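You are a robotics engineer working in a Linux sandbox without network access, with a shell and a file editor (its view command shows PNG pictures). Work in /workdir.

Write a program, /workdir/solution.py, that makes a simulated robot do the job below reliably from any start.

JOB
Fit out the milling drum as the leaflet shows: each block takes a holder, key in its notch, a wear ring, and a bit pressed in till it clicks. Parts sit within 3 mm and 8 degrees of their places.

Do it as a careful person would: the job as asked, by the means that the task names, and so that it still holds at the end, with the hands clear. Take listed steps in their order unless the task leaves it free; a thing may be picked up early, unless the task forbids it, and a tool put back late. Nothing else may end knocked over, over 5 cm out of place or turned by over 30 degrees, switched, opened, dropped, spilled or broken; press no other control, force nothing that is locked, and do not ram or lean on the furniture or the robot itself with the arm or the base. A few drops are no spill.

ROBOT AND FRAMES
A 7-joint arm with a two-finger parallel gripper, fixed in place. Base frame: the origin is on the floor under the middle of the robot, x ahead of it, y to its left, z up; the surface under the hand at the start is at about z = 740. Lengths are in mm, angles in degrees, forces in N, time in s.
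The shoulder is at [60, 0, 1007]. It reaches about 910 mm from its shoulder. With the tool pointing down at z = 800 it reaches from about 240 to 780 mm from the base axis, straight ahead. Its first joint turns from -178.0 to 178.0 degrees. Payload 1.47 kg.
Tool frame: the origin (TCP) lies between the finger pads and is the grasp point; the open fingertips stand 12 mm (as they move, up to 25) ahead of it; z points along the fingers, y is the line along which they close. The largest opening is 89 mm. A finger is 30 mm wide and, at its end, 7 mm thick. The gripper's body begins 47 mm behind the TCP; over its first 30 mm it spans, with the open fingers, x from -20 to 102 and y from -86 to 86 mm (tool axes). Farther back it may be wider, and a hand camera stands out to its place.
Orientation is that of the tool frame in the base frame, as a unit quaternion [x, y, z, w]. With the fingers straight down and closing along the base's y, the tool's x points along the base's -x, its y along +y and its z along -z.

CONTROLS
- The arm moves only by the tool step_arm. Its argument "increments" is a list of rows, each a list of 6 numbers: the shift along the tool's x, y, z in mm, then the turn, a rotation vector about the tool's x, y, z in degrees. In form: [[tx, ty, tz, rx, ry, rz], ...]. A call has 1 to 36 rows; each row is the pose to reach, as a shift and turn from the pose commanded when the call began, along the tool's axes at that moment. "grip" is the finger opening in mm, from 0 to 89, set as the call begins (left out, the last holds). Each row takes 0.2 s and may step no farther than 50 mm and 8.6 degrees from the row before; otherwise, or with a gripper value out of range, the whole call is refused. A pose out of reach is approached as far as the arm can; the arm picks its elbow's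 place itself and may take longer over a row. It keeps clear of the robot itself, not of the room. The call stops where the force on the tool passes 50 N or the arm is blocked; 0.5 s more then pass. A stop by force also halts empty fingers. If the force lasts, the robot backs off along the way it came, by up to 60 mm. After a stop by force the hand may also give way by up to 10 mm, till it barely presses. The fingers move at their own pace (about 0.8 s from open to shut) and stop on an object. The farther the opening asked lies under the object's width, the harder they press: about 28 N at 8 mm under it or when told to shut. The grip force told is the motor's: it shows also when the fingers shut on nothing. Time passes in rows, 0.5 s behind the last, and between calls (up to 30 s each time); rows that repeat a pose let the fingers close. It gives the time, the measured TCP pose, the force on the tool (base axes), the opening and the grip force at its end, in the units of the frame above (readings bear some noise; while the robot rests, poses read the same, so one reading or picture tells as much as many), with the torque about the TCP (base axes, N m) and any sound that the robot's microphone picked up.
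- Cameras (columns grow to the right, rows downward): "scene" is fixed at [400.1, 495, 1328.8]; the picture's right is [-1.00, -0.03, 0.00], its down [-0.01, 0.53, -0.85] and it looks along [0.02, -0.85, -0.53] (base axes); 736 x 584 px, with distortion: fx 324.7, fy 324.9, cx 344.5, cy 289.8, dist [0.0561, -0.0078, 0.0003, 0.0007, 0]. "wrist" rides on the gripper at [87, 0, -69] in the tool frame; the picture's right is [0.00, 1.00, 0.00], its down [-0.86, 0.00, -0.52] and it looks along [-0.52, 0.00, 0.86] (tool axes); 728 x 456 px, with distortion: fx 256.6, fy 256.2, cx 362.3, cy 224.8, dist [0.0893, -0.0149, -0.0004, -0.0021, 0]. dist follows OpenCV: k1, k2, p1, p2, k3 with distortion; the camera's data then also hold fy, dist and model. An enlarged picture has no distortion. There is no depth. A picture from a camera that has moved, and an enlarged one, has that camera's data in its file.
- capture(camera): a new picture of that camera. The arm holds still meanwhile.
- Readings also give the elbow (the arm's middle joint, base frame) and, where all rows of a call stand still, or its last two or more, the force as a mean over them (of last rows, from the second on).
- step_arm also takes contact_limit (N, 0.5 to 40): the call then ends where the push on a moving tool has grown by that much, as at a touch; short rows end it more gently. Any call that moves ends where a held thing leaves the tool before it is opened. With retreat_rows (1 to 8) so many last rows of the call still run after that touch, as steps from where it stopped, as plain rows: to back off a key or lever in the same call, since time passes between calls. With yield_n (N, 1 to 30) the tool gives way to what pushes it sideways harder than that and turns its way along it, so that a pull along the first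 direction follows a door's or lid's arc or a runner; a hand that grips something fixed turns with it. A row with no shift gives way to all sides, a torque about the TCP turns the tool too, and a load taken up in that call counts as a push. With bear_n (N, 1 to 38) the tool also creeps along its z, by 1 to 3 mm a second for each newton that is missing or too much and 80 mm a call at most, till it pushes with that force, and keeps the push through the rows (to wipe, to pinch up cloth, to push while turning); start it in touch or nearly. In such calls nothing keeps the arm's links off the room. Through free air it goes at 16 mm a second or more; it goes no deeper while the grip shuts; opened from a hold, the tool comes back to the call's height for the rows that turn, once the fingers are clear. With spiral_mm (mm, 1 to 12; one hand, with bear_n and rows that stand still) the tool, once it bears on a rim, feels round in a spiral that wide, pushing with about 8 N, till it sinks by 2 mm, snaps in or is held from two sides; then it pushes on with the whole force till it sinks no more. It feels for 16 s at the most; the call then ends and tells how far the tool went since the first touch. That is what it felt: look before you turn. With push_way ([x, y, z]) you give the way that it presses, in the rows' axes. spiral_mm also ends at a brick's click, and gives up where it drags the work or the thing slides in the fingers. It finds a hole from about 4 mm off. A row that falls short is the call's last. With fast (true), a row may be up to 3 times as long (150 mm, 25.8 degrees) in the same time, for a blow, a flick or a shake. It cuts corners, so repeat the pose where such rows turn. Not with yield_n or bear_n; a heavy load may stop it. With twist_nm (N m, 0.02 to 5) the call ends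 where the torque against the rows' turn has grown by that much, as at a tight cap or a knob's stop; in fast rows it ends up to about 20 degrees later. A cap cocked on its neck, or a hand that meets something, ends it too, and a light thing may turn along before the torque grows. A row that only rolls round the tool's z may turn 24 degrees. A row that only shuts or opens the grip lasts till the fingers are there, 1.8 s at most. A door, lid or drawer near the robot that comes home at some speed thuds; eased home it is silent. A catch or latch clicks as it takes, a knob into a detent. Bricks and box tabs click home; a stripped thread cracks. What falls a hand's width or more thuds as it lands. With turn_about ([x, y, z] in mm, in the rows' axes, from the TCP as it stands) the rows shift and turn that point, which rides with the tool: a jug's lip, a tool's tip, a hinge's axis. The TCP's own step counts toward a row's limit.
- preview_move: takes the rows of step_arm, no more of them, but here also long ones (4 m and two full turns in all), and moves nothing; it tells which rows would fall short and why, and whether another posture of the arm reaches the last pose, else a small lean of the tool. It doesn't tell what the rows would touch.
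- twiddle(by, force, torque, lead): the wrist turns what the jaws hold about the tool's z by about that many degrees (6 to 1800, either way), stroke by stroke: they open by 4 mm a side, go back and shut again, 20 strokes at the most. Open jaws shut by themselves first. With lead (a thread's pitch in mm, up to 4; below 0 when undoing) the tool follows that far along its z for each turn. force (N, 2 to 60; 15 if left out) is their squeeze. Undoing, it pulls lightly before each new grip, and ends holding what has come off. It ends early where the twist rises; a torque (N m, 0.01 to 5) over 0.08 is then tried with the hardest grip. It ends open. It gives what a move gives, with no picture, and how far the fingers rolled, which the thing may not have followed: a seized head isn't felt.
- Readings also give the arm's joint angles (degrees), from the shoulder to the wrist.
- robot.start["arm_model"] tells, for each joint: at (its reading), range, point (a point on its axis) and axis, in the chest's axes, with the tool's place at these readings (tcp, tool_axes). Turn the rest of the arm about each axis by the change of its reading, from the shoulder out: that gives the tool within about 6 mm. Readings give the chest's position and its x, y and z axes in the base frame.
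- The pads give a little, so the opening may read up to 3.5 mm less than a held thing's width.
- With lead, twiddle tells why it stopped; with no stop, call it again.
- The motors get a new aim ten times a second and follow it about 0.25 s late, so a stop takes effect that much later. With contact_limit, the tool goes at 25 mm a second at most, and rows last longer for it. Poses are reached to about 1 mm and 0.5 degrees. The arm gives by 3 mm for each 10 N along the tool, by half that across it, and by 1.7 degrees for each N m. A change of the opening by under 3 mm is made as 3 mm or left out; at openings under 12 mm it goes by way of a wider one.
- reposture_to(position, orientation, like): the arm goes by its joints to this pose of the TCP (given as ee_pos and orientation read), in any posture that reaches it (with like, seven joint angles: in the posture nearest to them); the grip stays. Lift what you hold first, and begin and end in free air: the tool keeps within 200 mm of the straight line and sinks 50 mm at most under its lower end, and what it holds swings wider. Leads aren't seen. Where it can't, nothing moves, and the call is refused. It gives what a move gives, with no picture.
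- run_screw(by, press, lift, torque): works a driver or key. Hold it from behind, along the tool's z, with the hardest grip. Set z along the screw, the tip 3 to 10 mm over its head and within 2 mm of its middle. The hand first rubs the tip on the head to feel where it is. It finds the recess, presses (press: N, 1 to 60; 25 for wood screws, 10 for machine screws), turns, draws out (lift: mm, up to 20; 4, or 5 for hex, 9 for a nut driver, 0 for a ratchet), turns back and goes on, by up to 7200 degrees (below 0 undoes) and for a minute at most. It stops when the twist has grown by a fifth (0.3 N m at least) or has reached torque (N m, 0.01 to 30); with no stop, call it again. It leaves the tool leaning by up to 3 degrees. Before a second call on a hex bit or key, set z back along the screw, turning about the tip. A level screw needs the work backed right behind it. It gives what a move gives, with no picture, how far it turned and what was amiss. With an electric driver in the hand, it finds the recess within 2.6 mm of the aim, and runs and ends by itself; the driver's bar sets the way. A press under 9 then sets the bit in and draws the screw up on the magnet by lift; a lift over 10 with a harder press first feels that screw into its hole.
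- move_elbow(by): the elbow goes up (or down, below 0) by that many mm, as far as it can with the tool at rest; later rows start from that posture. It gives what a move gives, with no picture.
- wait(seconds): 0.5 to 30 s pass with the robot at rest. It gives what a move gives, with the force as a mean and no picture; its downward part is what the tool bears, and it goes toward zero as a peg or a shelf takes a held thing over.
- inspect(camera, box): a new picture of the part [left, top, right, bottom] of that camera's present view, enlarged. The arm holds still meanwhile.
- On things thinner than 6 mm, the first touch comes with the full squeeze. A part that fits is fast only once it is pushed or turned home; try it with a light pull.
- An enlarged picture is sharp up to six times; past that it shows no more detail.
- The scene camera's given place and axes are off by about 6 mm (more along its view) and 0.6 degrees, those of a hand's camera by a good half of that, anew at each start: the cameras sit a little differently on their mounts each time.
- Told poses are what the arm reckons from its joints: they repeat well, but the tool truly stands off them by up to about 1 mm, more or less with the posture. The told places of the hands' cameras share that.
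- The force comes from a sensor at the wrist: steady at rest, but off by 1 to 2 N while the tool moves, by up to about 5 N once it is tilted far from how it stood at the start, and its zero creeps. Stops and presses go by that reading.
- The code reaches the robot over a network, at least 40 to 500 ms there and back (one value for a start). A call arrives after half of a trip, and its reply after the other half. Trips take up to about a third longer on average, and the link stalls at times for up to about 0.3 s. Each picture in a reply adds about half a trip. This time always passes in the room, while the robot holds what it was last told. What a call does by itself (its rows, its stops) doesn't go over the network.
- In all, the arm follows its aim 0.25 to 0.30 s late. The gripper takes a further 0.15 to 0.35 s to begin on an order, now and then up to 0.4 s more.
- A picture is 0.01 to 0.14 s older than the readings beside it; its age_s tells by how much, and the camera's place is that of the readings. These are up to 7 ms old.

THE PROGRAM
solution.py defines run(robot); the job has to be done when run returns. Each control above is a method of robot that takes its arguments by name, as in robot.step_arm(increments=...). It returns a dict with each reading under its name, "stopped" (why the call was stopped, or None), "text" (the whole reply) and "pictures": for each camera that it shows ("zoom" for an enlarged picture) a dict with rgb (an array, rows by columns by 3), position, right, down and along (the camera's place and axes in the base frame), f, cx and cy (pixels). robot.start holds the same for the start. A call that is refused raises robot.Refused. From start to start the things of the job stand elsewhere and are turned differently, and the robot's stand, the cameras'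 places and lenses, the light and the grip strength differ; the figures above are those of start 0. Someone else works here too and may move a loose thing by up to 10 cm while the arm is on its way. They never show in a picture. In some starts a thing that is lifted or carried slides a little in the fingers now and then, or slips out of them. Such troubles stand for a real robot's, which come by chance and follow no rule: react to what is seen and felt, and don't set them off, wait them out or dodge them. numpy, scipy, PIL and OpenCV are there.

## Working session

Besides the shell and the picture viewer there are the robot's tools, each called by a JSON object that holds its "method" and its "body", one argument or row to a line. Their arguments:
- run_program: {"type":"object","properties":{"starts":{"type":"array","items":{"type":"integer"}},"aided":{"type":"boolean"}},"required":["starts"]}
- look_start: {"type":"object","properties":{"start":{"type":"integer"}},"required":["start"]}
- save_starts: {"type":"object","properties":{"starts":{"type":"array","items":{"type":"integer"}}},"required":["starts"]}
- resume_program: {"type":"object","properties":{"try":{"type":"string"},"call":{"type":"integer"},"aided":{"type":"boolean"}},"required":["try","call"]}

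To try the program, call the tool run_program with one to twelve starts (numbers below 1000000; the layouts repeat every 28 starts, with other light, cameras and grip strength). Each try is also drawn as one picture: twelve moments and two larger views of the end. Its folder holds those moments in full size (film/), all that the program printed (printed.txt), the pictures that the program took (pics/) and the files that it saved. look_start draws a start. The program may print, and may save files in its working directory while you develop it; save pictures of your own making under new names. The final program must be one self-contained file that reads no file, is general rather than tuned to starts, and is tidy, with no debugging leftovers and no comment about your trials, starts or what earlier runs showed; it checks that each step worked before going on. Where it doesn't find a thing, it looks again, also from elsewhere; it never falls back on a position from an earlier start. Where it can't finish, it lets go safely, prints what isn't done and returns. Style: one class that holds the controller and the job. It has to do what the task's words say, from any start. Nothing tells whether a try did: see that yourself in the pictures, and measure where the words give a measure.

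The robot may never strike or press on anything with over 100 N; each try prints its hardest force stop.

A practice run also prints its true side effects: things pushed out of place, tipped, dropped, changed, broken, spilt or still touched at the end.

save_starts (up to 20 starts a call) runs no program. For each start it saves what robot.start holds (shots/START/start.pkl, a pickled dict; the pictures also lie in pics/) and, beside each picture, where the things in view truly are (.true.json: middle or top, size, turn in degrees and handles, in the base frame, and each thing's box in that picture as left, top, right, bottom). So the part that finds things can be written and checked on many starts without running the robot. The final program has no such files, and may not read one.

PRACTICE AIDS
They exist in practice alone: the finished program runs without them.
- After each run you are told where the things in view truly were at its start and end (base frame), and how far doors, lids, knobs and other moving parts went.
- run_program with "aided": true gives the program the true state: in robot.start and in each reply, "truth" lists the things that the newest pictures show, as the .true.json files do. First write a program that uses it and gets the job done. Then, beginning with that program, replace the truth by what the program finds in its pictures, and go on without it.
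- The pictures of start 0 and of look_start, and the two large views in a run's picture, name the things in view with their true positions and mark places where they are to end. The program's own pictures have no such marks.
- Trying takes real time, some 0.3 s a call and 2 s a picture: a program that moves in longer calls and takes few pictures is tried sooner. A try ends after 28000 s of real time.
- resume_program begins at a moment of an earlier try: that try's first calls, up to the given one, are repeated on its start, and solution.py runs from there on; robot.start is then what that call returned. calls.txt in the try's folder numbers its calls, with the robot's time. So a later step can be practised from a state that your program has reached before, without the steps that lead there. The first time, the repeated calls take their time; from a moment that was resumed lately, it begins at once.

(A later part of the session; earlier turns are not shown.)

```bash
cd /workdir; cat dev/p1_base.py dev/p2_arm.py
```

```text
"""Fits out a milling drum: a holder, a wear ring and a cutter bit for each of its four blocks.

Lengths are in mm, angles in degrees, forces in N. Poses are 4 x 4 matrices in the base frame.
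"""
from contextlib import suppress
from itertools import product
from types import SimpleNamespace

import cv2
import numpy as np
from scipy import ndimage
from scipy.optimize import least_squares
from scipy.spatial import ConvexHull
from scipy.spatial.transform import Rotation

X, Y, Z = np.eye(3)


# ---------------------------------------------------------------- geometry

def unit(v):
    v = np.asarray(v, float)
    return v / (np.linalg.norm(v, axis=-1, keepdims=True) + 1e-12)


def pose(place=(0, 0, 0), turn=(0, 0, 0)):
    """The pose with this place and this rotation vector; either may be a stack."""
    place, turn = np.broadcast_arrays(np.asarray(place, float), np.asarray(turn, float))
    out = np.zeros(place.shape[:-1] + (4, 4))
    rotation = Rotation.from_rotvec(np.radians(turn).reshape(-1, 3))
    out[..., :3, :3] = rotation.as_matrix().reshape(place.shape + (3,))
    out[..., :3, 3] = place
    out[..., 3, 3] = 1
    return out


def spin(axis, angle):
    return pose(turn=np.multiply.outer(angle, axis))


def frame(place, z, x):
    """The pose at this place with this z axis, and its x axis as near as can be to x."""
    z = unit(z)
    y = unit(np.cross(z, x))
    out = pose(place)
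    out[:3, :3] = np.c_[np.cross(y, z), y, z]
    return out


def inverse(T):
    return np.linalg.inv(T)


def apply(T, points):
    return np.asarray(points, float) @ np.swapaxes(T[..., :3, :3], -1, -2) + (
        T[..., None, :3, 3] if T.ndim > 2 else T[:3, 3])


def turn_of(T):
    return Rotation.from_matrix(T[..., :3, :3]).as_rotvec(degrees=True)


def angle(a, b):
    return np.degrees(np.arccos(np.clip((unit(a) * unit(b)).sum(-1), -1, 1)))


def heading(v):
    return np.degrees(np.arctan2(v[..., 1], v[..., 0]))


def level(bearing):
    """The horizontal unit vector with this heading."""
    a = np.radians(bearing)
    return np.stack([np.cos(a), np.sin(a), 0 * a], -1)


def wrap(a):
    return (a + 180) % 360 - 180


def soft(value, edge, width):
    """A smooth step from 0 to 1 as the value passes the edge."""
    return np.clip(0.5 + (value - edge) / (2 * width), 0, 1)


def box(x, y, z):
    return np.array(list(product(x, y, z)), float)


def barrel(*profile):
    """The corners of a convex body of revolution with this (radius, height) profile."""
    return np.vstack([level(np.arange(0, 360, 22.5)) * r + Z * z for r, z in profile])


def solid(corners):
    """A convex body as its corners, its bounding planes and its bounding sphere."""
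    planes = np.unique(ConvexHull(corners).equations.round(4), axis=0)
    middle = (corners.min(0) + corners.max(0)) / 2
    return SimpleNamespace(corners=corners, planes=planes, middle=middle,
                           radius=np.linalg.norm(corners - middle, axis=1).max())


def placed(T, solids):
    back = inverse(T)
    return [SimpleNamespace(corners=apply(T, s.corners), planes=s.planes @ back,
                            middle=apply(T, s.middle), radius=s.radius) for s in solids]


def gap(points, solids, most=30.0):
    """The distance of each point from the nearest solid (below 0 inside), up to `most`."""
    flat = np.ascontiguousarray(points.reshape(-1, 3).T, np.float32)
    out = np.full(flat.shape[1], most, np.float32)
    low, high = flat.min(1), flat.max(1)
    for s in solids:
        a, b = np.float32([s.corners.min(0) - most, s.corners.max(0) + most])
        if (a < high).all() and (b > low).all():
            near = np.flatnonzero(((flat > a[:, None]) & (flat < b[:, None])).all(0))
            planes = np.float32(s.planes)
            out[near] = np.minimum(out[near], (planes[:, :3] @ flat[:, near] + planes[:, 3:]).max(0))
    return out.reshape(points.shape[:-1])


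def first_hit(origin, ways, solids, shrink=0.0):
    """How far rays from the origin along these unit vectors run till they meet a solid."""
    out = np.full(len(ways), np.inf)
    for s in solids:
        to = s.middle - origin
        near = np.flatnonzero(to @ to - (ways @ to) ** 2 < s.radius ** 2)
        if len(near):
            rate = s.planes[:, :3] @ ways[near].T
            rate[np.abs(rate) < 1e-9] = 1e-9
            run = -(s.planes[:, :3] @ origin + s.planes[:, 3] + shrink)[:, None] / rate
            enter = np.where(rate < 0, run, 0).max(0)
            leave = np.where(rate > 0, run, np.inf).min(0)
            out[near] = np.minimum(out[near], np.where(enter < leave, enter, np.inf))
    return out


def skin(corners, pitch):
    """Points on the faces of a six-faced body whose corners are in the order of box()."""
    c = corners.reshape(2, 2, 2, 3)
    steps = [np.linspace(0, 1, int(np.linalg.norm(np.diff(c, axis=k), axis=-1).max() / pitch) + 2)
             for k in range(3)]
    t = np.array(list(product(*steps)))
    t = t[((t == 0) | (t == 1)).any(1)]
    w = np.stack([1 - t, t], -1)
    return np.einsum('ni,nj,nk,ijkd->nd', w[:, 0], w[:, 1], w[:, 2], c)


def line(a, b, count):
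    """Edge points: rows of a place and a tangent."""
    a, b = np.asarray(a, float), np.asarray(b, float)
    t = np.linspace(0.1, 0.9, count)[:, None]
    return np.hstack([a + t * (b - a), np.tile(unit(b - a), (count, 1))])


def circle(radius, centre, count, start=0, end=360):
    a = start + (np.arange(count) + 0.5) / count * (end - start)
    return np.hstack([level(a) * radius + centre, level(a + 90)])


def moved(T, edges):
    return np.hstack([apply(T, edges[:, :3]), edges[:, 3:] @ T[:3, :3].T])


# ---------------------------------------------------------------- the things of the job

BENCH_HEIGHT = 740.0

# The drum's frame lies on the bench under its middle, with x away from the side that the blocks
# lean to. A block's frame lies in the mouth of its bore, with z out of it and x to the notch.
BLOCKS = [pose(place) @ spin(Z, 180) @ spin(Y, lean) for place, lean in (
    ((63.9, -120, 108.1), 16), ((29.9, -40, 121.1), 22),
    ((-5.3, 40, 130.6), 28), ((-41.3, 120, 136.3), 34))]
BLOCK_FACE = np.vstack(
    [line((-29, -28, 0), (-29, 28, 0), 10), circle(14.1, 0, 24, 30, 330)]
    + [line((a, s * b, 0), (c, s * d, 0), count) for s in (1, -1) for a, b, c, d, count in (
        (-29, 28, 19, 28, 8), (19, 28, 29, 20, 3), (29, 20, 29, 5.6, 3), (14, 5.6, 29, 5.6, 4))])
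FACES = np.vstack([moved(block, BLOCK_FACE) for block in BLOCKS])
SHELL = [pose((-78, 0, -216.5)) @ spin(Y, lean) @ pose(300 * Z) for lean in (1, 11, 21, 31)]
DRUM = [solid(corners) for corners in (
    [box((-98.5, 98.5), (-207, 207), (0, 10))]
    + [barrel((11, 10), (9, 19)) + (x, y, 0) for x in (-74, 74) for y in (-190, 190)]
    + [apply(T, box((-26, 26), (-170, 170), (-14, 0))) for T in SHELL]
    + [np.array([(x, y + t, z) for t in (-5, 5) for x, z in ((-85, 10), (85, 10), (85, 25),
                                                             (0, 60), (-85, 70))], float)
       for y in (-140, 140)]
    + [apply(T, [(x, y, z) for y in (-28, 28)
                 for x, z in ((29, 0), (-29, 0), (-30.5, -33), (-17.5, -100), (29, -90))])
       for T in BLOCKS])]

# The bench top reaches this far in the drum's frame; its back strip holds stores.
BENCH_X, BENCH_Y = (-220, 365), (-650, 650)
STORES = [solid(box((365, 800), (-900, 900), (0, 240))), solid(box((500, 800), (-900, 900), (0, 900)))]

# A part's frame lies in its underside with z along its axis; a holder's key is on its x side.
KEY = np.array([(x, y, z) for y in (-5, 5)
                for x, z in ((12, 23), (27, 23), (27, 60.4), (21.4, 67), (12, 67))], float)
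KEY_EDGES = np.vstack(
    [line((a, y, b), (c, y, d), count) for y in (-5, 5) for a, b, c, d, count in (
        (27, 25, 27, 60.4, 8), (27, 60.4, 21.5, 67, 3), (21.5, 36, 21.5, 67, 6), (15, 24, 27, 24, 3))]
    + [line((x, -5, z), (x, 5, z), 3) for x, z in ((27, 60.4), (21.9, 67), (27, 23))])
PROFILES = {
    'holder': [((11.7, 0), (13.7, 2), (13.7, 35)), ((22, 35), (22, 75.5), (20.5, 77)),
               ((13.4, 77), (13.4, 82), (12.4, 83))],
    'ring': [((22, 0), (22, 10))],
    'bit': [((8, 0), (9.7, 2), (9.7, 44)), ((19, 44), (19, 55.5)), ((15, 55.5), (15, 62)),
            ((17.2, 62), (9, 83)), ((8.5, 83), (5, 92), (0.3, 97))]}
RIMS = {
    'holder': ((11.7, 0), (13.7, 2), (22, 35), (22, 75.5), (20.5, 77), (13.4, 82), (10.4, 83)),
    'ring': ((21.8, 10), (14.2, 10)),
    'bit': ((8, 0), (19, 44), (19, 55.5), (17.2, 62), (9, 83))}
MIDDLE = {'holder': 50.0, 'ring': 5.0, 'bit': 55.0}
PARTS = tuple(PROFILES)
FLIPPED = pose(10 * Z, 180 * X)     # a ring is the same either way up

# How high a fitted part's underside lies over its block's face, and how far it has to go from
# where it begins to enter. A bit's retainer bites over the last stretch, and holds it there.
SEAT = {'holder': -35.0, 'ring': 42.0, 'bit': 8.0}
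TRAVEL = {'holder': 35.0, 'ring': 6.0, 'bit': 40.0}
RETAINED = 20.0

# The wooden stands: half width, height and the radius of their four holes.
STANDS = {'holder stand': (70, 36, 15), 'bit stand': (65, 40, 11.2)}
LEAFLET_TOP = np.array([112.0, 0, 265])

SHAPES = {kind: [solid(barrel(*piece)) for piece in pieces] for kind, pieces in PROFILES.items()}
SURFACE = {kind: np.vstack([s.corners for s in solids]) for kind, solids in SHAPES.items()}
SHAPES['key'] = [solid(KEY)]
SHAPES['leaflet'] = [solid(np.array([p + Y * y for y in (-210, 210)
                                     for p in (0 * X, LEAFLET_TOP, 193 * X)]))]
SHAPES.update({kind: [solid(box((-half, half), (-half, half), (0, height)))]
               for kind, (half, height, _) in STANDS.items()})
EDGES = {kind: np.vstack([circle(r, Z * z, int(r) + 8) for r, z in rims])
         for kind, rims in RIMS.items()}
EDGES['leaflet'] = np.vstack([line(-210 * Y, 210 * Y, 40)] + [
    line(Y * y, Y * y + 0.5 * LEAFLET_TOP, 14) for y in (-210, 210)])
EDGES.update({kind: np.vstack([moved(spin(Z, a), np.vstack([
    line((half, -half, height), (half, half, height), 8), circle(hole, (37, 37, height), 14)]))
    for a in (0, 90, 180, 270)]) for kind, (half, height, hole) in STANDS.items()})

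# First guesses for the joints, each with the elbow's swivel; all but the first serve near the base.
POSTURES = ((0, (0, 0, 0, 110, 0, 65, 0)), (90, (80, 20, -70, 160, 35, 40, 0)),
            (-90, (-80, 20, 70, 160, -35, 40, 0)))
WRIST_CAMERA = frame((87, 0, -69.6), (-0.517, 0, 0.856), Y)
ALL_WAYS = np.vstack([(spin(Z, np.linspace(0, 360, count, False)) @ spin(Y, tilt))[:, :3, 2]
                      for tilt, count in ((0, 1), (20, 8), (45, 14), (70, 20), (90, 24), (110, 20),
                                          (135, 14), (160, 8), (180, 1))])
SHOVES = np.arange(20, 101, 20)
NO_PLAN = SimpleNamespace(cost=np.inf, thing=None, act=None)
FAINT = 0.3     # if a picture bears out a smaller share of a model's edges, the thing isn't there
SURE = 0.42     # from this share on, a fit is believed
GOOD = 0.56     # from this share on, no other pose is tried
IN_VIEW = 9     # so many of the hand's pieces can show in the wrist camera


def fingertip(opening):
    """How far the fingertips stand ahead of the TCP at this opening."""
    return np.sqrt(51.7 ** 2 - (opening / 2 - 10) ** 2) - 26.5


def hand_pieces(opening):
    """The hand in the tool frame, as six-faced bodies, each with the pitch to sample it at."""
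    y, z = opening / 2, fingertip(opening)
    corner = z - 60 - 20 * (opening / 89) ** 0.7
    link = np.array([(x, *p) for x in (-7, 7) for p in (
        (y + 12, z - 55), (y + 18, z - 42), (y + 38, corner - 14), (y + 51, corner + 3))])
    finger = [(box((-15.5, 15.5), (y, y + 7.5), (z - 40, z)), 4),
              (box((-8.5, 8.5), (y + 7.5, y + 14), (z - 40, z - 8)), 6),
              (box((-14, 14), (y + 2, y + 19), (z - 56, z - 38)), 8), (link, 8)]
    body = box((-25, 25), (-52, 52), (-155, -47))
    body[::2, 0] *= 1.5
    stalk = box((35, 88), (-6, 6), (-128, -112))
    stalk[4:, 2] += 32
    return finger + [(c * (1, -1, 1), pitch) for c, pitch in finger] + [
        (body, 14), (stalk, 14), (box((76, 108), (-15, 15), (-99, -65)), 12),
        (box((-55, -30), (-18, 18), (-121, -80)), 12),
        (box((-42, 42), (-55, 55), (-280, -155)), 25)]


def grips(kind, first_roll=0.0):
    """The ways to hold a part: the tool's poses in the part's frame, their widths and their costs.

    They come as arrays by style and by roll about the part's axis. A style is a pitch about the
    closing line and a place on the pads; with a pitch above 0 the camera faces the part's foot.
    """
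    styles = []
    for pitch in [-8, 8, *range(-60, 61, 15)] if kind == 'ring' else range(-165, 181, 15):
        sine, cosine = abs(np.sin(np.radians(pitch))), np.cos(np.radians(pitch))
        if kind == 'ring':
            # The pads' lowest corners stay just off the bench, so far to one side of the ring's axis.
            asides = {0: (15.5, 7.5, 23.5), 8: (10, 20), 15: (5.5, 13)}.get(
                abs(pitch), [(45 - abs(pitch)) / 5.5])
            places = [(5, np.copysign(1, pitch) * (15.5 - 3.5 * sine - aside * cosine),
                       3.5 * cosine - aside * sine, abs(pitch) / 15 + 0.5 * (k > 0))
                      for k, aside in enumerate(asides)]
        elif kind == 'holder':
            places = [(57.5, 0, 12, 0), (57.5, 6, 8, 0.5), (57.5, -6, 8, 0.5), (66, 0, 7, 0.8),
                      (55, 0, 4, 1.5)]
        else:
            places = [(50, 0, 13, 0), (50, 0, 8, 0.2), (50, 0, 4, 0.7)] + [
                (50, sign * side, 8, 0.2) for sign in (1, -1) for side in (5, 9.5)]
            if 45 <= abs(pitch) <= 135:
                places += [(24, 0, 7, 2.0), (12, 0, 7, 2.5)]
        styles += [(pitch, *place) for place in places]
    pitch, height, side, reach, cost = np.array(styles).T[..., None]
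    rolls = first_roll + np.arange(0, 360, 15)
    centred = pose(height[..., None] * Z) @ spin(Z, rolls) @ spin(Y, 180 - pitch)
    widths = np.where(height < 44, 19.4, 38.0) if kind == 'bit' else np.full(height.shape, 44.0)
    bulge, across = np.zeros(centred.shape[:2]), level(rolls)[:, 1]
    if kind == 'holder':
        # The key may lie under a pad; unless it lies flat on it, the holder is apt to roll.
        x, y, z = np.moveaxis(apply(inverse(centred), KEY_EDGES[:, :3]), -1, 0)
        under = (np.abs(x + side[..., None]) < 16) & (z < reach[..., None] + 0.5)
        bulge = np.maximum(0, (np.abs(y) * under).max(-1) - 22)
        cost = cost + np.minimum(bulge, 1) * np.where(np.abs(across) > 0.99, 1, 4)
    shift = np.stack(np.broadcast_arrays(-side, -np.sign(across) * bulge / 2,
                                         reach - fingertip(widths + bulge)), -1)
    found = centred @ pose(shift), widths + bulge, cost + np.abs(pitch) / 90 + 0 * bulge
    if kind != 'holder':
        return found
    # A holder also just fits between the fingers end to end.
    endwise = (pose(41.5 * Z) @ spin(Z, rolls) @ spin(Y, 90) @ spin(Z, [[90], [-90]])
               @ pose(Z * (8 - fingertip(83))))
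    return tuple(map(np.vstack, zip(found, (endwise, np.full((2, 24), 83.0), np.full((2, 24), 6.0)))))


def overhang(kind, grip):
    """How far short of its seat a part is when the pads of this grip come down on the ring."""
    if kind != 'bit':
        return np.zeros(grip.shape[:-2])
    pad = apply(grip, skin(box((-15.5, 15.5), (0, 0.1), fingertip(38) - np.array([40, 0])), 2))
    over_ring = np.hypot(pad[..., 0], pad[..., 1]) < 13
    return np.maximum(0, 44.5 - np.where(over_ring, pad[..., 2], np.inf).min(-1))


def ways_out(tools):
    """Two ways along which the fingers slide off a part: the most upward one, and straight back."""
    closing = tools[..., :3, 1]
    return np.array([unit(Z - closing * closing[..., 2:]), -tools[..., :3, 2]])


def cheapest(plans):
    """The plan to prefer: a cheap one, that fits the part at once, of a part already looked at."""
    return min((plan for plan in plans if plan.cost < np.inf), default=NO_PLAN,
               key=lambda plan: plan.cost + 2 * (plan.act == 'shift') - 2 * plan.thing.examined)


class Trouble(Exception):
    """A step didn't work out."""


class Lost(Trouble):
    """A step didn't work out, and a part has to be looked for again."""

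    def __init__(self, why, thing):
        super().__init__(why)
        self.thing = thing


class DrumFitter:
    """The controller and the job."""

    def __init__(self, robot):
        self.robot = robot
        self.held = None                # the part in the fingers
        self.sounds = []
        self.read(robot.start)
        self.chest = pose(robot.start['chest position'])
        self.chest[:3, :3] = np.transpose(robot.start['chest axes'])
        self.arm = {key: np.array(value, float) for key, value in robot.start['arm_model'].items()}
        self.shoulder = apply(self.chest, self.arm['point'][1])
        self.lens = robot.start['pictures']['wrist']
        self.mount = np.eye(4)          # the wrist camera's true pose in its told pose
        self.wood = None                # the bench's colour in the wrist camera
        self.bench = BENCH_HEIGHT
        self.drum = None
        self.things = []
        self.mishaps = []               # tool poses at which something went wrong
        self.refuted = {kind: [] for kind in PARTS}     # spots where a close look found no part
        self.setbacks = {kind: np.zeros(len(BLOCKS)) for kind in PARTS}
        self.sound_up_to = None         # the last stage after which the drum was looked over

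    # ------------------------------------------------------------ the arm

    def read(self, reply):
        self.reply = reply
        self.tool = pose(reply['ee_pos'],
                         Rotation.from_quat(reply['orientation']).as_rotvec(degrees=True))
        self.joints = np.array(reply['joint angles'], float)
        self.opening = reply['gripper_width']
        self.sounds.append(str(reply.get('heard', '')))
        if self.held is not None and (self.opening < 6 or 'left the tool' in str(reply.get('stopped'))):
            thing, self.held = self.held, None
            thing.pose = self.tool @ thing.in_hand
            raise Lost(f'the {thing.kind} slipped out of the fingers', thing)
        return reply

    def forward(self, joints):
        """For a stack of joint angles: the tool's poses, and the joints' points and axes."""
        arm = self.arm
        T = np.tile(self.chest, (len(joints), 1, 1))
        points, axes = [], []
        for point, axis, turned in zip(arm['point'], unit(arm['axis']), (joints - arm['at']).T):
            points.append(T[:, :3, :3] @ point + T[:, :3, 3])
            axes.append(T[:, :3, :3] @ axis)
            step = spin(axis, turned)
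            step[:, :3, 3] = point - step[:, :3, :3] @ point
            T = T @ step
        tool = frame(arm['tcp'], arm['tool_axes'][2], arm['tool_axes'][0])
        return T @ tool, np.stack(points, 1), np.stack(axes, 1)

    def solve(self, poses, q, swivel):
        """Joint angles near q for a stack of poses, with the elbow swung so many mm to the left,
        and the strain of each: 0 if easy, more near the arm's limits, infinite if out of reach."""
        left = unit(np.cross(Z, poses[:, :3, 3] - 247 * poses[:, :3, 2] - self.shoulder))
        for _ in range(20):
            T, points, axes = self.forward(q)
            aside = swivel - ((points[:, 3] - self.shoulder) * left).sum(1)
            miss = np.c_[poses[:, :3, 3] - T[:, :3, 3], 4 * turn_of(poses @ inverse(T)), 0.1 * aside]
            swing = np.radians(np.cross(axes, points[:, 3:4] - points)) @ left[..., None]
            swing[:, 3:] = 0
            J = np.concatenate([np.radians(np.cross(axes, T[:, None, :3, 3] - points)), 4 * axes,
                                0.1 * swing], 2)
            step = (J @ np.linalg.solve(J.transpose(0, 2, 1) @ J + 0.03 * np.eye(7),
                                        miss[..., None]))[..., 0]
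            q = q + step * np.minimum(1, 25 / (np.abs(step).max(1, keepdims=True) + 1e-9))
            q[:, 3] = np.clip(q[:, 3], 26, 179)
        q = wrap(q)
        strain = (np.maximum(0, 55 - q[:, 3]) / 25 + np.maximum(0, q[:, 3] - 145) / 20
                  + np.maximum(0, 25 - q[:, 5]) / 25 + np.maximum(0, q[:, 5] - 130) / 30
                  + np.maximum(0, np.abs(q[:, 4]) - 90) / 50
                  + np.maximum(0, np.abs(q[:, 6]) - 120) / 60 + np.abs(swivel) / 90
                  + np.maximum(0, np.abs(q[:, 1]) - 15) * (q[:, 3] > 140) / 20)
        low, high = self.arm['range'].T
        fine = ((np.linalg.norm(miss[:, :6], axis=1) < 1)
                & (q > low + 6).all(1) & (q < high - 6).all(1))
        return q, np.where(fine, strain, np.inf)

    def postures(self, poses, like=None):
        """The easiest joint angles for a stack of poses (or those near `like`), and their strain."""
        if like is not None:
            q = np.broadcast_to(like, (len(poses), 7))
            T, points, _ = self.forward(q)
            left = unit(np.cross(Z, T[:, :3, 3] - 247 * T[:, :3, 2] - self.shoulder))
            return self.solve(poses, q, ((points[:, 3] - self.shoulder) * left).sum(1))
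        wrist = poses[:, :3, 3] - 247 * poses[:, :3, 2] - self.shoulder
        joints, strain = np.zeros((len(poses), 7)), np.full(len(poses), np.inf)
        todo = np.arange(len(poses))
        for swivel, seed in POSTURES:
            q = np.tile(np.array(seed, float), (len(todo), 1))
            q[:, 0] += heading(wrist[todo])
            twist = inverse(self.forward(q)[0]) @ poses[todo]
            q[:, 6] = np.degrees(np.arctan2(twist[:, 1, 0] - twist[:, 0, 1],
                                            twist[:, 0, 0] + twist[:, 1, 1]))
            q, cost = self.solve(poses[todo], q, swivel)
            better = (cost < strain[todo]) | (swivel == 0)
            joints[todo[better]], strain[todo[better]] = q[better], cost[better]
            todo = np.flatnonzero((strain > 1.2) & (np.linalg.norm(wrist, axis=1) < 380))
            if not len(todo):
                break
        return joints, strain

    def follow(self, poses, pace=45.0, **options):
        """Moves the tool through these poses; returns why it was stopped, or None."""
        path, last = [], self.tool
        for T in poses:
            shift, turn = T[:3, 3] - last[:3, 3], turn_of(inverse(last) @ T)
            count = int(max(np.linalg.norm(shift) / pace, np.linalg.norm(turn) / 7.5)) + 1
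            path += [pose(shift * t) @ last @ pose(turn=turn * t)
                     for t in np.arange(1, count + 1) / count]
            last = T
        start = self.tool
        for k in range(0, len(path), 36):
            steps = inverse(start) @ np.array(path[k:k + 36])
            rows = np.hstack([steps[:, :3, 3], turn_of(steps)])
            if self.read(self.robot.step_arm(increments=rows.tolist(), **options))['stopped']:
                return self.reply['stopped']
            start = path[k:k + 36][-1]
        return None

    def offset(self, T):
        """How far the tool is from this pose, with a degree counted as 2 mm."""
        miss = inverse(self.tool) @ T
        return max(np.linalg.norm(miss[:3, 3]), 2 * np.linalg.norm(turn_of(miss)))

        self.read(self.robot.step_arm(increments=[[0.0] * 6], grip=float(np.clip(opening, 0, 89))))
```

```bash
cd /workdir; cat dev/p3_cam.py dev/p4_move.py
```

```text
    # ------------------------------------------------------------ pictures

    def view(self, picture, on_hand=True):
        """A picture with its camera, and with the hand as it stood when it was taken."""
        told = frame(picture['position'], picture['along'], picture['right'])
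        lab = cv2.cvtColor(picture['rgb'].astype(np.float32) / 255, cv2.COLOR_RGB2Lab)
        return SimpleNamespace(
            rgb=picture['rgb'], lab=cv2.GaussianBlur(lab, (0, 0), 0.8) * np.float32([1, 1.3, 1.3]),
            told=told, camera=told @ self.mount if on_hand else told, lens=picture,
            tool=self.tool, maps=None,
            hand=placed(self.tool, [solid(c) for c, _ in hand_pieces(self.opening)[:IN_VIEW]]))

    @staticmethod
    def pixels(camera, lens, points):
        """Where points show in a picture; far outside it if they are out of the lens's field."""
        p = (points - camera[:3, 3]) @ camera[:3, :3]
        depth = np.maximum(p[..., 2], 1e-3)
        x, y = p[..., 0] / depth, p[..., 1] / depth
        r2 = x * x + y * y
        if 'dist' in lens:
            k1, k2, p1, p2, k3 = lens['dist']
            gain = 1 + r2 * (k1 + r2 * (k2 + r2 * k3))
            x, y = (x * gain + 2 * p1 * x * y + p2 * (r2 + 2 * x * x),
                    y * gain + 2 * p2 * x * y + p1 * (r2 + 2 * y * y))
        out = np.stack([lens['cx'] + lens['f'] * x, lens['cy'] + lens.get('fy', lens['f']) * y], -1)
        out[r2 > 4] = -1000
        return out.astype(np.float32)

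    def sample(self, view, image, points, outside=np.nan):
        """The image's values where the points show."""
        at = self.pixels(view.camera, view.lens, points).reshape(-1, 2)
        count = len(at)
        at = np.pad(at, ((0, -count % 512), (0, 0))).reshape(-1, 512, 2)
        values = cv2.remap(image, at, None, cv2.INTER_LINEAR, borderValue=(outside,) * 4)
        return values.reshape(-1, *image.shape[2:])[:count].reshape(
            points.shape[:-1] + image.shape[2:])

    @staticmethod
    def in_sight(view, points, solids, shrink=0.5):
        """Which of the points no solid hides."""
        eye = view.camera[:3, 3]
        return first_hit(eye, unit(points - eye), solids, shrink) > np.linalg.norm(
            points - eye, axis=1)

    def photograph(self, points):
        """An enlarged wrist picture that holds these points."""
        at = self.pixels(self.tool @ WRIST_CAMERA @ self.mount, self.lens, points)
        size = np.array(self.lens['rgb'].shape[1::-1])
        low, high = np.clip(at.min(0), 0, size), np.clip(at.max(0), 0, size)
        half = size / 2 * np.clip(((high - low) / size).max(), 1 / 6, 1)
        middle = np.clip((low + high) / 2, half, size - half)
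        area = np.r_[middle - half, middle + half].round().astype(int).tolist()
        return self.view(self.robot.inspect(camera='wrist', box=area)['pictures']['zoom'])

    # ------------------------------------------------------------ fitting models to edges

    def seek(self, view, edges, reach):
        """Looks across each model edge for the picture's edge, up to `reach` mm to either side.

        Returns the directions looked along, how far off the edges lie, and how clear they are.
        """
        points, tangents = edges[:, :3], edges[:, 3:]
        rays = points - view.camera[:3, 3]
        across = unit(np.cross(rays, tangents))
        pixel = np.median(rays @ view.camera[:3, 2]) / view.lens['f']
        reach = max(reach, 2 * pixel)
        count = int(np.clip(reach / (0.6 * pixel), 4, 24))
        step = reach / count
        offsets = np.arange(-count - 2, count + 3) * step
        probes = (points[:, None, None] + offsets[:, None, None] * across[:, None, None]
                  + np.array([-1, 0, 1])[:, None] * max(0.7, 1.5 * pixel) * tangents[:, None, None])
        colour = self.sample(view, view.lab, probes).mean(2)
        change = np.linalg.norm(colour[:, 2:] - colour[:, :-2], axis=2) / min(1, step / pixel)
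        inside = np.isfinite(change[:, count + 1])
        change = np.nan_to_num(change)
        before, here, after = change[:, :-2], change[:, 1:-1], change[:, 2:]
        offsets = offsets[2:-2]
        merit = (np.sqrt(here) * ((here > before) & (here >= after))
                 * np.exp(-1.2 * (offsets / reach) ** 2))
        best = np.arange(len(edges)), merit.argmax(1)
        bend = np.minimum(before[best] - 2 * here[best] + after[best], -1e-6)
        shift = offsets[best[1]] + step * np.clip((before[best] - after[best]) / (2 * bend), -1, 1)
        clear = soft(here[best], 3.5, 2.5) * (merit[best] > 0)
        return SimpleNamespace(points=points[inside], across=across[inside], shift=shift[inside],
                               clear=clear[inside], inside=inside, pixel=pixel, reach=reach)

    @staticmethod
    def robust_step(J, shift, clear, scale, stiffness, pull):
        """The parameter change that best explains the shifts, with little heed to stray ones."""
        change = np.zeros(J.shape[1])
        for widen in (3, 2, 1.4, 1, 1):
            weight = clear / (1 + ((shift - J @ change) / (scale * widen)) ** 2) ** 2
            change = np.linalg.solve((J.T * weight) @ J + np.diag(stiffness + 1e-2),
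                                     (J.T * weight) @ shift + stiffness * pull)
        return change

    def fit(self, T, model, views, reaches, stiffness=0.0, anchor=None, calibrate=False):
        """Refines a pose till the edges that model(T, view) gives lie on the pictures' edges.

        `stiffness` ties the pose to the anchor pose (at first, to itself), in its own axes.
        With `calibrate`, the wrist camera's mount is refined too.
        """
        anchor = T if anchor is None else anchor
        stiffness = np.broadcast_to(stiffness, 6)
        if calibrate:
            stiffness = np.r_[stiffness, 0.05, 0.05, 0.05, 4, 4, 4]
        for reach in reaches:
            rows, found = [], []
            for view in views:
                edges = model(T, view)
                if len(edges):
                    e = self.seek(view, edges, reach)
                    rows.append(np.hstack([
                        sign * np.hstack([e.across @ F[:3, :3], np.radians(
                            np.cross(e.points - F[:3, 3], e.across)) @ F[:3, :3]])
                        for sign, F in [(1, T), (-1, view.camera)][:1 + calibrate]]))
                    found.append(np.c_[e.shift, e.clear, np.full(len(e.shift), e.reach / 3)])
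            if not rows:
                break
            pull = np.concatenate([np.r_[D[:3, 3], turn_of(D)] for D in [
                inverse(T) @ anchor, inverse(self.mount)][:1 + calibrate]])
            change = self.robust_step(np.vstack(rows), *np.vstack(found).T, stiffness, pull)
            T = T @ pose(change[:3], change[3:6])
            if calibrate:
                self.mount = self.mount @ pose(change[6:9], change[9:])
                for view in views:
                    view.camera = view.told @ self.mount
        return T

    def agreement(self, T, model, views, slack=0.7):
        """The share of a model's visible edges that the pictures bear out."""
        marks = [np.zeros(8)]
        for view in views:
            edges = model(T, view)
            if len(edges):
                e = self.seek(view, edges, 2 * slack)
                marks.append(e.clear * np.exp(-0.5 * (e.shift / max(slack, 0.7 * e.pixel)) ** 2))
        return np.concatenate(marks).mean()

    def best_fit(self, starts, model, views, reaches, stiffness=0.0):
        """The best of the fits from several starting poses, with its agreement."""
        rough = [self.fit(T, model, views, reaches[:2], stiffness) for T in starts]
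        rough.sort(key=lambda T: -self.agreement(T, model, views, reaches[1] / 4))
        fits = [self.fit(T, model, views, reaches[1:], stiffness) for T in rough[:4]]
        marks = [self.agreement(T, model, views) for T in fits]
        return fits[np.argmax(marks)], max(marks)

    # ------------------------------------------------------------ finding the drum

    def drum_edges(self, T, view):
        edges = moved(T, FACES)
        return edges[self.in_sight(view, edges[:, :3], view.hand + placed(T, DRUM), 1.0)]

    def spot_drum(self, views):
        """The drum's rough pose from its row of yellow blocks, and how well that matches."""
        pitch = 5.0
        axis = np.arange(-1000, 1000, pitch)
        plane = np.stack([*np.meshgrid(axis, axis), np.full((len(axis),) * 2, self.bench + 100)], -1)
        layers = []
        for view in views:
            r, g, b = np.moveaxis(np.log(view.rgb.astype(np.float32) + 8), -1, 0)
            yellow = soft(g - b, 0.8, 0.15) * soft(r - g, 0.55, -0.1) * soft(g, 4.0, 0.2)
            layers.append(self.sample(view, yellow, plane))
        seen = np.isfinite(layers)
        yellow = (np.nansum(layers, 0) / np.maximum(seen.sum(0), 1)).astype(np.float32)
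        yellow[np.abs(np.linalg.norm(plane[..., :2], axis=-1) - 600) > 400] = 0
        local = plane[160:241, 160:241] * (1, 1, 0)
        best = 0, None
        for yaw in range(0, 360, 4):
            back = apply(spin(Z, -yaw), local)
            template = sum((np.abs(back - apply(T, (0, 0, -25)) * (1, 1, 0)) < (40, 30, 1)).all(-1)
                           for T in BLOCKS).astype(np.float32)
            template = template / template.sum() - 1.5 / template.size
            match = cv2.filter2D(yellow, -1, template)
            match[angle(plane * (1, 1, 0), level(yaw)) > 60] = 0
            at = np.unravel_index(match.argmax(), match.shape)
            if match[at] > best[0]:
                best = match[at], pose(plane[at] - 100 * Z, Z * yaw)
        return best

    # ------------------------------------------------------------ getting about

    def obstacles(self, *ignored):
        """All that the hand has to keep clear of, but for the bench and the ignored things."""
        solids = [] if self.drum is None else placed(self.drum, DRUM + STORES)
        for thing in self.things:
            if thing is not self.held and not any(thing is other for other in ignored):
                solids += placed(thing.pose, SHAPES[thing.kind] + SHAPES['key'] * thing.keyed)
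        return solids

    def hand_points(self, opening, coarse=1.0):
        return np.vstack([skin(c, pitch * coarse) for c, pitch in hand_pieces(opening)])

    def moving_points(self):
        """Points on the hand and on what it holds, in the tool frame."""
        held = [] if self.held is None else [apply(self.held.in_hand, SURFACE[self.held.kind])]
        return np.vstack([self.hand_points(self.opening, 2)] + held)

    def room(self, poses, points, solids, most=30.0):
        """For each tool pose, how far these points of the tool stay from solids and bench."""
        world = apply(poses, points)
        return np.minimum(gap(world, solids, most), world[..., 2] - self.bench).min(-1)

    def raised(self, T, height, like):
        """A clear way up from a pose to this height, as upright a one as the arm and the things
        about allow: the poses at its bend and at its top, and the joints there."""
        out = unit((T[:3, 3] - self.shoulder) * (1, 1, 0))
        away, left, upright = box((0, -30, -60, -100, -150, 40, 80), (0, -25, 25, -60, 60, -110, 110),
                                  (0, 0.55)).T
        rise = max(0, height - T[2, 3])
        tops = np.outer(away, out) + np.outer(left, np.cross(Z, out)) + Z * rise
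        bends = np.where(upright[:, None] > 0, np.outer(upright * rise, Z), tops / 2)
        joints, strain = self.postures(pose(np.vstack([tops, bends])) @ T, like)
        costs = strain.reshape(2, -1).max(0) + np.hypot(away, left) / 100 + upright
        points, solids = self.moving_points(), self.obstacles()
        for k in np.argsort(costs):
            if np.isfinite(costs[k]) and costs[k] == costs.min():
                count = int(np.linalg.norm(tops[k]) / 25) + 3
                shifts = np.linspace([0 * Z, bends[k]], [bends[k], tops[k]], count, axis=1)
                room = self.room(pose(shifts.reshape(-1, 3)) @ T, points, solids, 10)
                costs[k] += (room[0] - room.min()) / 2 if room.min() > min(room[0], 4) - 2 else np.inf
        best = costs.argmin()
        if np.isfinite(costs[best]):
            return pose([bends[best], tops[best]]) @ T, joints[best]
        return None

    def route(self, goal, like, floor):
        """The lowest clear way to the goal: the way up, the joints to cross over to, the way down."""
        points, solids = self.moving_points(), self.obstacles()
        ends = self.room(np.array([self.tool, goal]), points, solids)
        lowest = max(floor, min(self.tool[2, 3], goal[2, 3]))
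        if self.held is None and self.offset(goal) > 120:
            lowest = max(lowest, self.bench + 140)
        best = -np.inf, None
        for height in np.arange(lowest, max(lowest, self.bench + 420) + 1, 30):
            up, down = self.raised(self.tool, height, self.joints), self.raised(goal, height, like)
            if up is None or down is None:
                continue
            count = int(np.abs(down[1] - up[1]).max() / 3) + 2
            path = self.forward(np.linspace(up[1], down[1], count))[0]
            near = np.linalg.norm(path[:, None, :3, 3] - [self.tool[:3, 3], goal[:3, 3]], axis=2)
            wanted = np.minimum(25, (np.minimum(ends, 25) - 3 + 0.12 * near).min(1))
            spare = (self.room(path, points, solids) - wanted).min()
            if spare > best[0]:
                best = spare, (up[0], down[1], [down[0][0], goal])
            if spare >= 0:
                break
        return best[1] if best[0] > -8 else None

    def swing(self, joints):
        """Turns the joints evenly to these angles, in hops so short that each goes straight."""
        count = int((np.abs(joints - self.joints) / [50, 35, 50, 50, 70, 60, 120]).max()) + 1
        hops = np.linspace(self.joints, joints, count + 1)[1:]
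        for hop, T in zip(hops, self.forward(hops)[0]):
            try:
                stopped = self.read(self.robot.reposture_to(
                    position=T[:3, 3].tolist(), like=hop.tolist(),
                    orientation=Rotation.from_matrix(T[:3, :3]).as_quat().tolist()))['stopped']
            except self.robot.Refused:
                stopped = self.follow(self.forward(np.linspace(self.joints, hop, 8)[1:])[0])
                stopped = stopped or (self.offset(T) > 10 and 'the arm is in its own way')
            if stopped:
                return stopped
        return None

    def travel(self, goal, floor=0.0, then=None):
        """Takes the hand to a pose in free air, in the posture that suits the pose after it."""
        then = goal if then is None else then
        way = self.route(goal, self.postures(then[None])[0][0], floor)
        stopped = 'no clear way'
        if way is not None:
            up, joints, down = way
            stopped = self.offset(up[-1]) > 3 and self.follow(up)
            stopped = stopped or self.swing(joints)
            for path in (down, [goal]):
                if not stopped and self.offset(goal) > 3:
                    stopped = self.follow(path)
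        if self.offset(goal) > 5:
            self.mishaps.append(then)
            self.note('short', inverse(goal) @ self.tool, self.joints.round())
            raise Trouble(f"the arm didn't get where it was sent ({stopped or 'out of reach'})")

    # ------------------------------------------------------------ the first look round

    def aimed(self, target, distance, way, side):
        """The tool pose from which the wrist camera looks straight at the target."""
        T = frame((0, 0, 0), way, side)
        return pose(target - apply(T @ WRIST_CAMERA, Z * distance)) @ T

    def overhead(self, spot, half=250.0, height=490.0):
        """A picture of this patch of the bench from above it, or as near to that as the arm gets."""
        out = (spot - self.shoulder) * (1, 1, 0)
        distance, out = np.linalg.norm(out), unit(out)
        reach = np.clip(distance, 370, 700)
        eye = self.shoulder * (1, 1, 0) + out * reach + Z * (self.bench + height)
        lean = np.degrees(np.arctan2(distance - reach, height)) + 16
        self.travel(self.aimed(eye, 0, np.tan(np.radians(lean)) * out - Z, out),
                    eye[2] - 160)
        left = np.cross(Z, out)
        return self.photograph(spot * (1, 1, 0) + Z * self.bench
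                               + half * np.array([out, -out, left, -left]))

    def unfold(self):
        """Brings the elbow up and forward, from where the arm is free to go anywhere."""
        out = unit((self.tool[:3, 3] - self.shoulder) * (1, 1, 0))
        height = self.bench + 380
        with suppress(Trouble):
            self.travel(frame(self.shoulder * (1, 1, 0) + 460 * out + Z * height, -Z, out), height)

    def place_drum(self, spot):
        """Fits the drum's pose in a picture of this spot; returns that picture if it shows there."""
        view = self.overhead(spot)
        match, guess = self.spot_drum([view])
        if match > 0.2:
            starts = [guess @ pose((x, y, 0), Z * yaw)
                      for x, y, yaw in product((-10, 0, 10), (-10, 0, 10), (-4, 0, 4))]
            T, mark = self.best_fit(starts, self.drum_edges, [view], (10, 7, 5, 4, 3),
                                    [0, 0, 0.05, 1e4, 1e4, 0])
            if mark > 0.55:
                self.drum = T
                return view
        raise Trouble("the drum isn't there")

    def find_drum(self):
        """Finds the drum and calibrates the wrist camera on it; returns the pictures taken."""
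        match, guess = self.spot_drum([self.view(self.robot.start['pictures']['scene'], False)])
        spots = [guess[:3, 3]] if match > 0.05 else []
        spots += [self.shoulder + 520 * level(heading(self.tool[:3, 3] - self.shoulder) + a)
                  for a in (0, -40, 40, -80, 80)]
        for spot in spots:
            self.unfold()
            with suppress(Trouble):
                views = [self.place_drum(spot)]
                views += self.views_of_blocks()
                self.calibrate(views)
                self.bench = self.drum[2, 3]
                return views[1:]
        raise Trouble("didn't find the drum")

    def views_of_blocks(self):
        """Pictures of the blocks' faces, with the hand turned another way for each."""
        faces = apply(self.drum, FACES[:, :3])
        middle, axes, views = faces.mean(0), self.drum[:3, :3], []
        for way, side in (((0.6, 0, -1), X), ((0.2, 0.15, -1), Y), ((0, 0, -1), X),
                          ((0.2, -0.15, -1), -Y)):
            poses = np.array([self.aimed(middle, distance, axes @ way, axes @ side)
                              for distance in range(300, 460, 20)])
            usable = np.isfinite(self.postures(poses)[1]) & (poses[:, 2, 3] > self.bench + 315)
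            if usable.any():
                with suppress(Trouble):
                    self.travel(poses[usable.argmax()], self.bench + 315)
                    views.append(self.photograph(middle + 1.1 * (faces - middle)))
        return views

    def calibrate(self, views):
        """Solves for the camera's mount and the drum's pose from several pictures of it."""
        local, seen = FACES[::10, :3], []
        for view in views:
            starts = [pose(view.camera[:3, :2] @ shift) @ self.drum
                      for shift in product((-12, -6, 0, 6, 12), repeat=2)]
            T, mark = self.best_fit(starts, self.drum_edges, [view], (6, 4, 3, 2, 1.5),
                                    [0, 0, 0.05, 300, 300, 30])
            if mark > 0.55:
                seen.append((view, apply(inverse(view.camera) @ T, local)))
        if len(seen) < 3:
            raise Trouble("couldn't make out the drum's blocks")

        def unpack(x):
            return pose(x[:3], x[3:6]), self.drum @ pose(x[6:9], Z * x[9])

        def misses(x):
            mount, drum = unpack(x)
            return np.concatenate([x[:6] * [0.2, 0.2, 0.2, 2, 2, 2]] + [
                (apply(view.told @ mount, points) - apply(drum, local)).ravel()
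                for view, points in seen])

        self.mount, self.drum = unpack(least_squares(misses, np.zeros(10)).x)
        for view in views:
            view.camera = view.told @ self.mount
        self.drum = self.fit(self.drum, self.drum_edges, [view for view, _ in seen],
                             (3, 2, 1.5, 1, 1), [0, 0, 0, 1e4, 1e4, 0], calibrate=True)

    def survey(self, near=None):
        """Pictures of the bench or a patch of it, so close that each spot shows in several."""
        if near is None:
            spots = [(x, way * y, 0) for x, way in ((-70, 1), (170, -1)) for y in range(-460, 461, 230)]
            half, height = 250, 490
        else:
            x, y, _ = apply(inverse(self.drum), near)
            spots = [(np.clip(x + a, -130, 260), y + b, 0)
                     for a, b in ((-90, -110), (90, -110), (90, 110), (-90, 110))]
            half, height = 230, 440
        views = []
        for spot in apply(self.drum, spots):
            with suppress(Trouble):
                views.append(self.overhead(spot, half, height))
        if not views:
            raise Trouble("couldn't get a look at the bench")
        return views

    def close_look(self, spot, count=3, half=65.0, facing=None):
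        """Pictures of what lies about this spot, from near by and from different sides, or from
        the side that a given direction faces."""
        out = unit((spot - self.shoulder) * (1, 1, 0))
        solids = self.obstacles()
        poses, costs = [], []
        for tilt, bearing, distance, dip in product((15, 35, 55), range(0, 360, 45),
                                                    (200, 270, 350), (0, 22)):
            way = level(heading(out) + bearing) * np.tan(np.radians(tilt)) - Z
            camera = frame(spot - distance * unit(way), way, np.cross(out, Z)) @ spin(X, -dip)
            poses.append(camera @ inverse(WRIST_CAMERA))
            costs.append(distance / 100 + abs(tilt - 30) / 30)
        poses = np.array(poses)
        ways = apply(poses, WRIST_CAMERA[:3, 3:].T)[:, 0] - spot
        costs = np.array(costs) + self.postures(poses)[1] + np.maximum(0, poses[:, 2, 2] + 0.6) * 5
        costs[self.room(poses, self.hand_points(self.opening, 2), solids) < 22] = np.inf
        beyond = [s for s in solids if gap(spot[None], [s])[0] > 12]
        costs[first_hit(spot, unit(ways), beyond) < np.linalg.norm(ways, axis=1)] += 3
        if facing is not None:
            costs += angle(ways, facing) / 12
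        views, misses = [], 0
        while len(views) < count and np.isfinite(costs.min()):
            best = costs.argmin()
            costs += 5 * np.maximum(0, 1 - angle(ways, ways[best]) / 55)
            costs[best] = np.inf
            try:
                self.travel(poses[best])
            except Trouble:
                misses += 1
                if misses > 2:
                    raise
                continue
            views.append(self.photograph(spot + half * np.vstack([np.eye(3), -np.eye(3)])))
        return views
```

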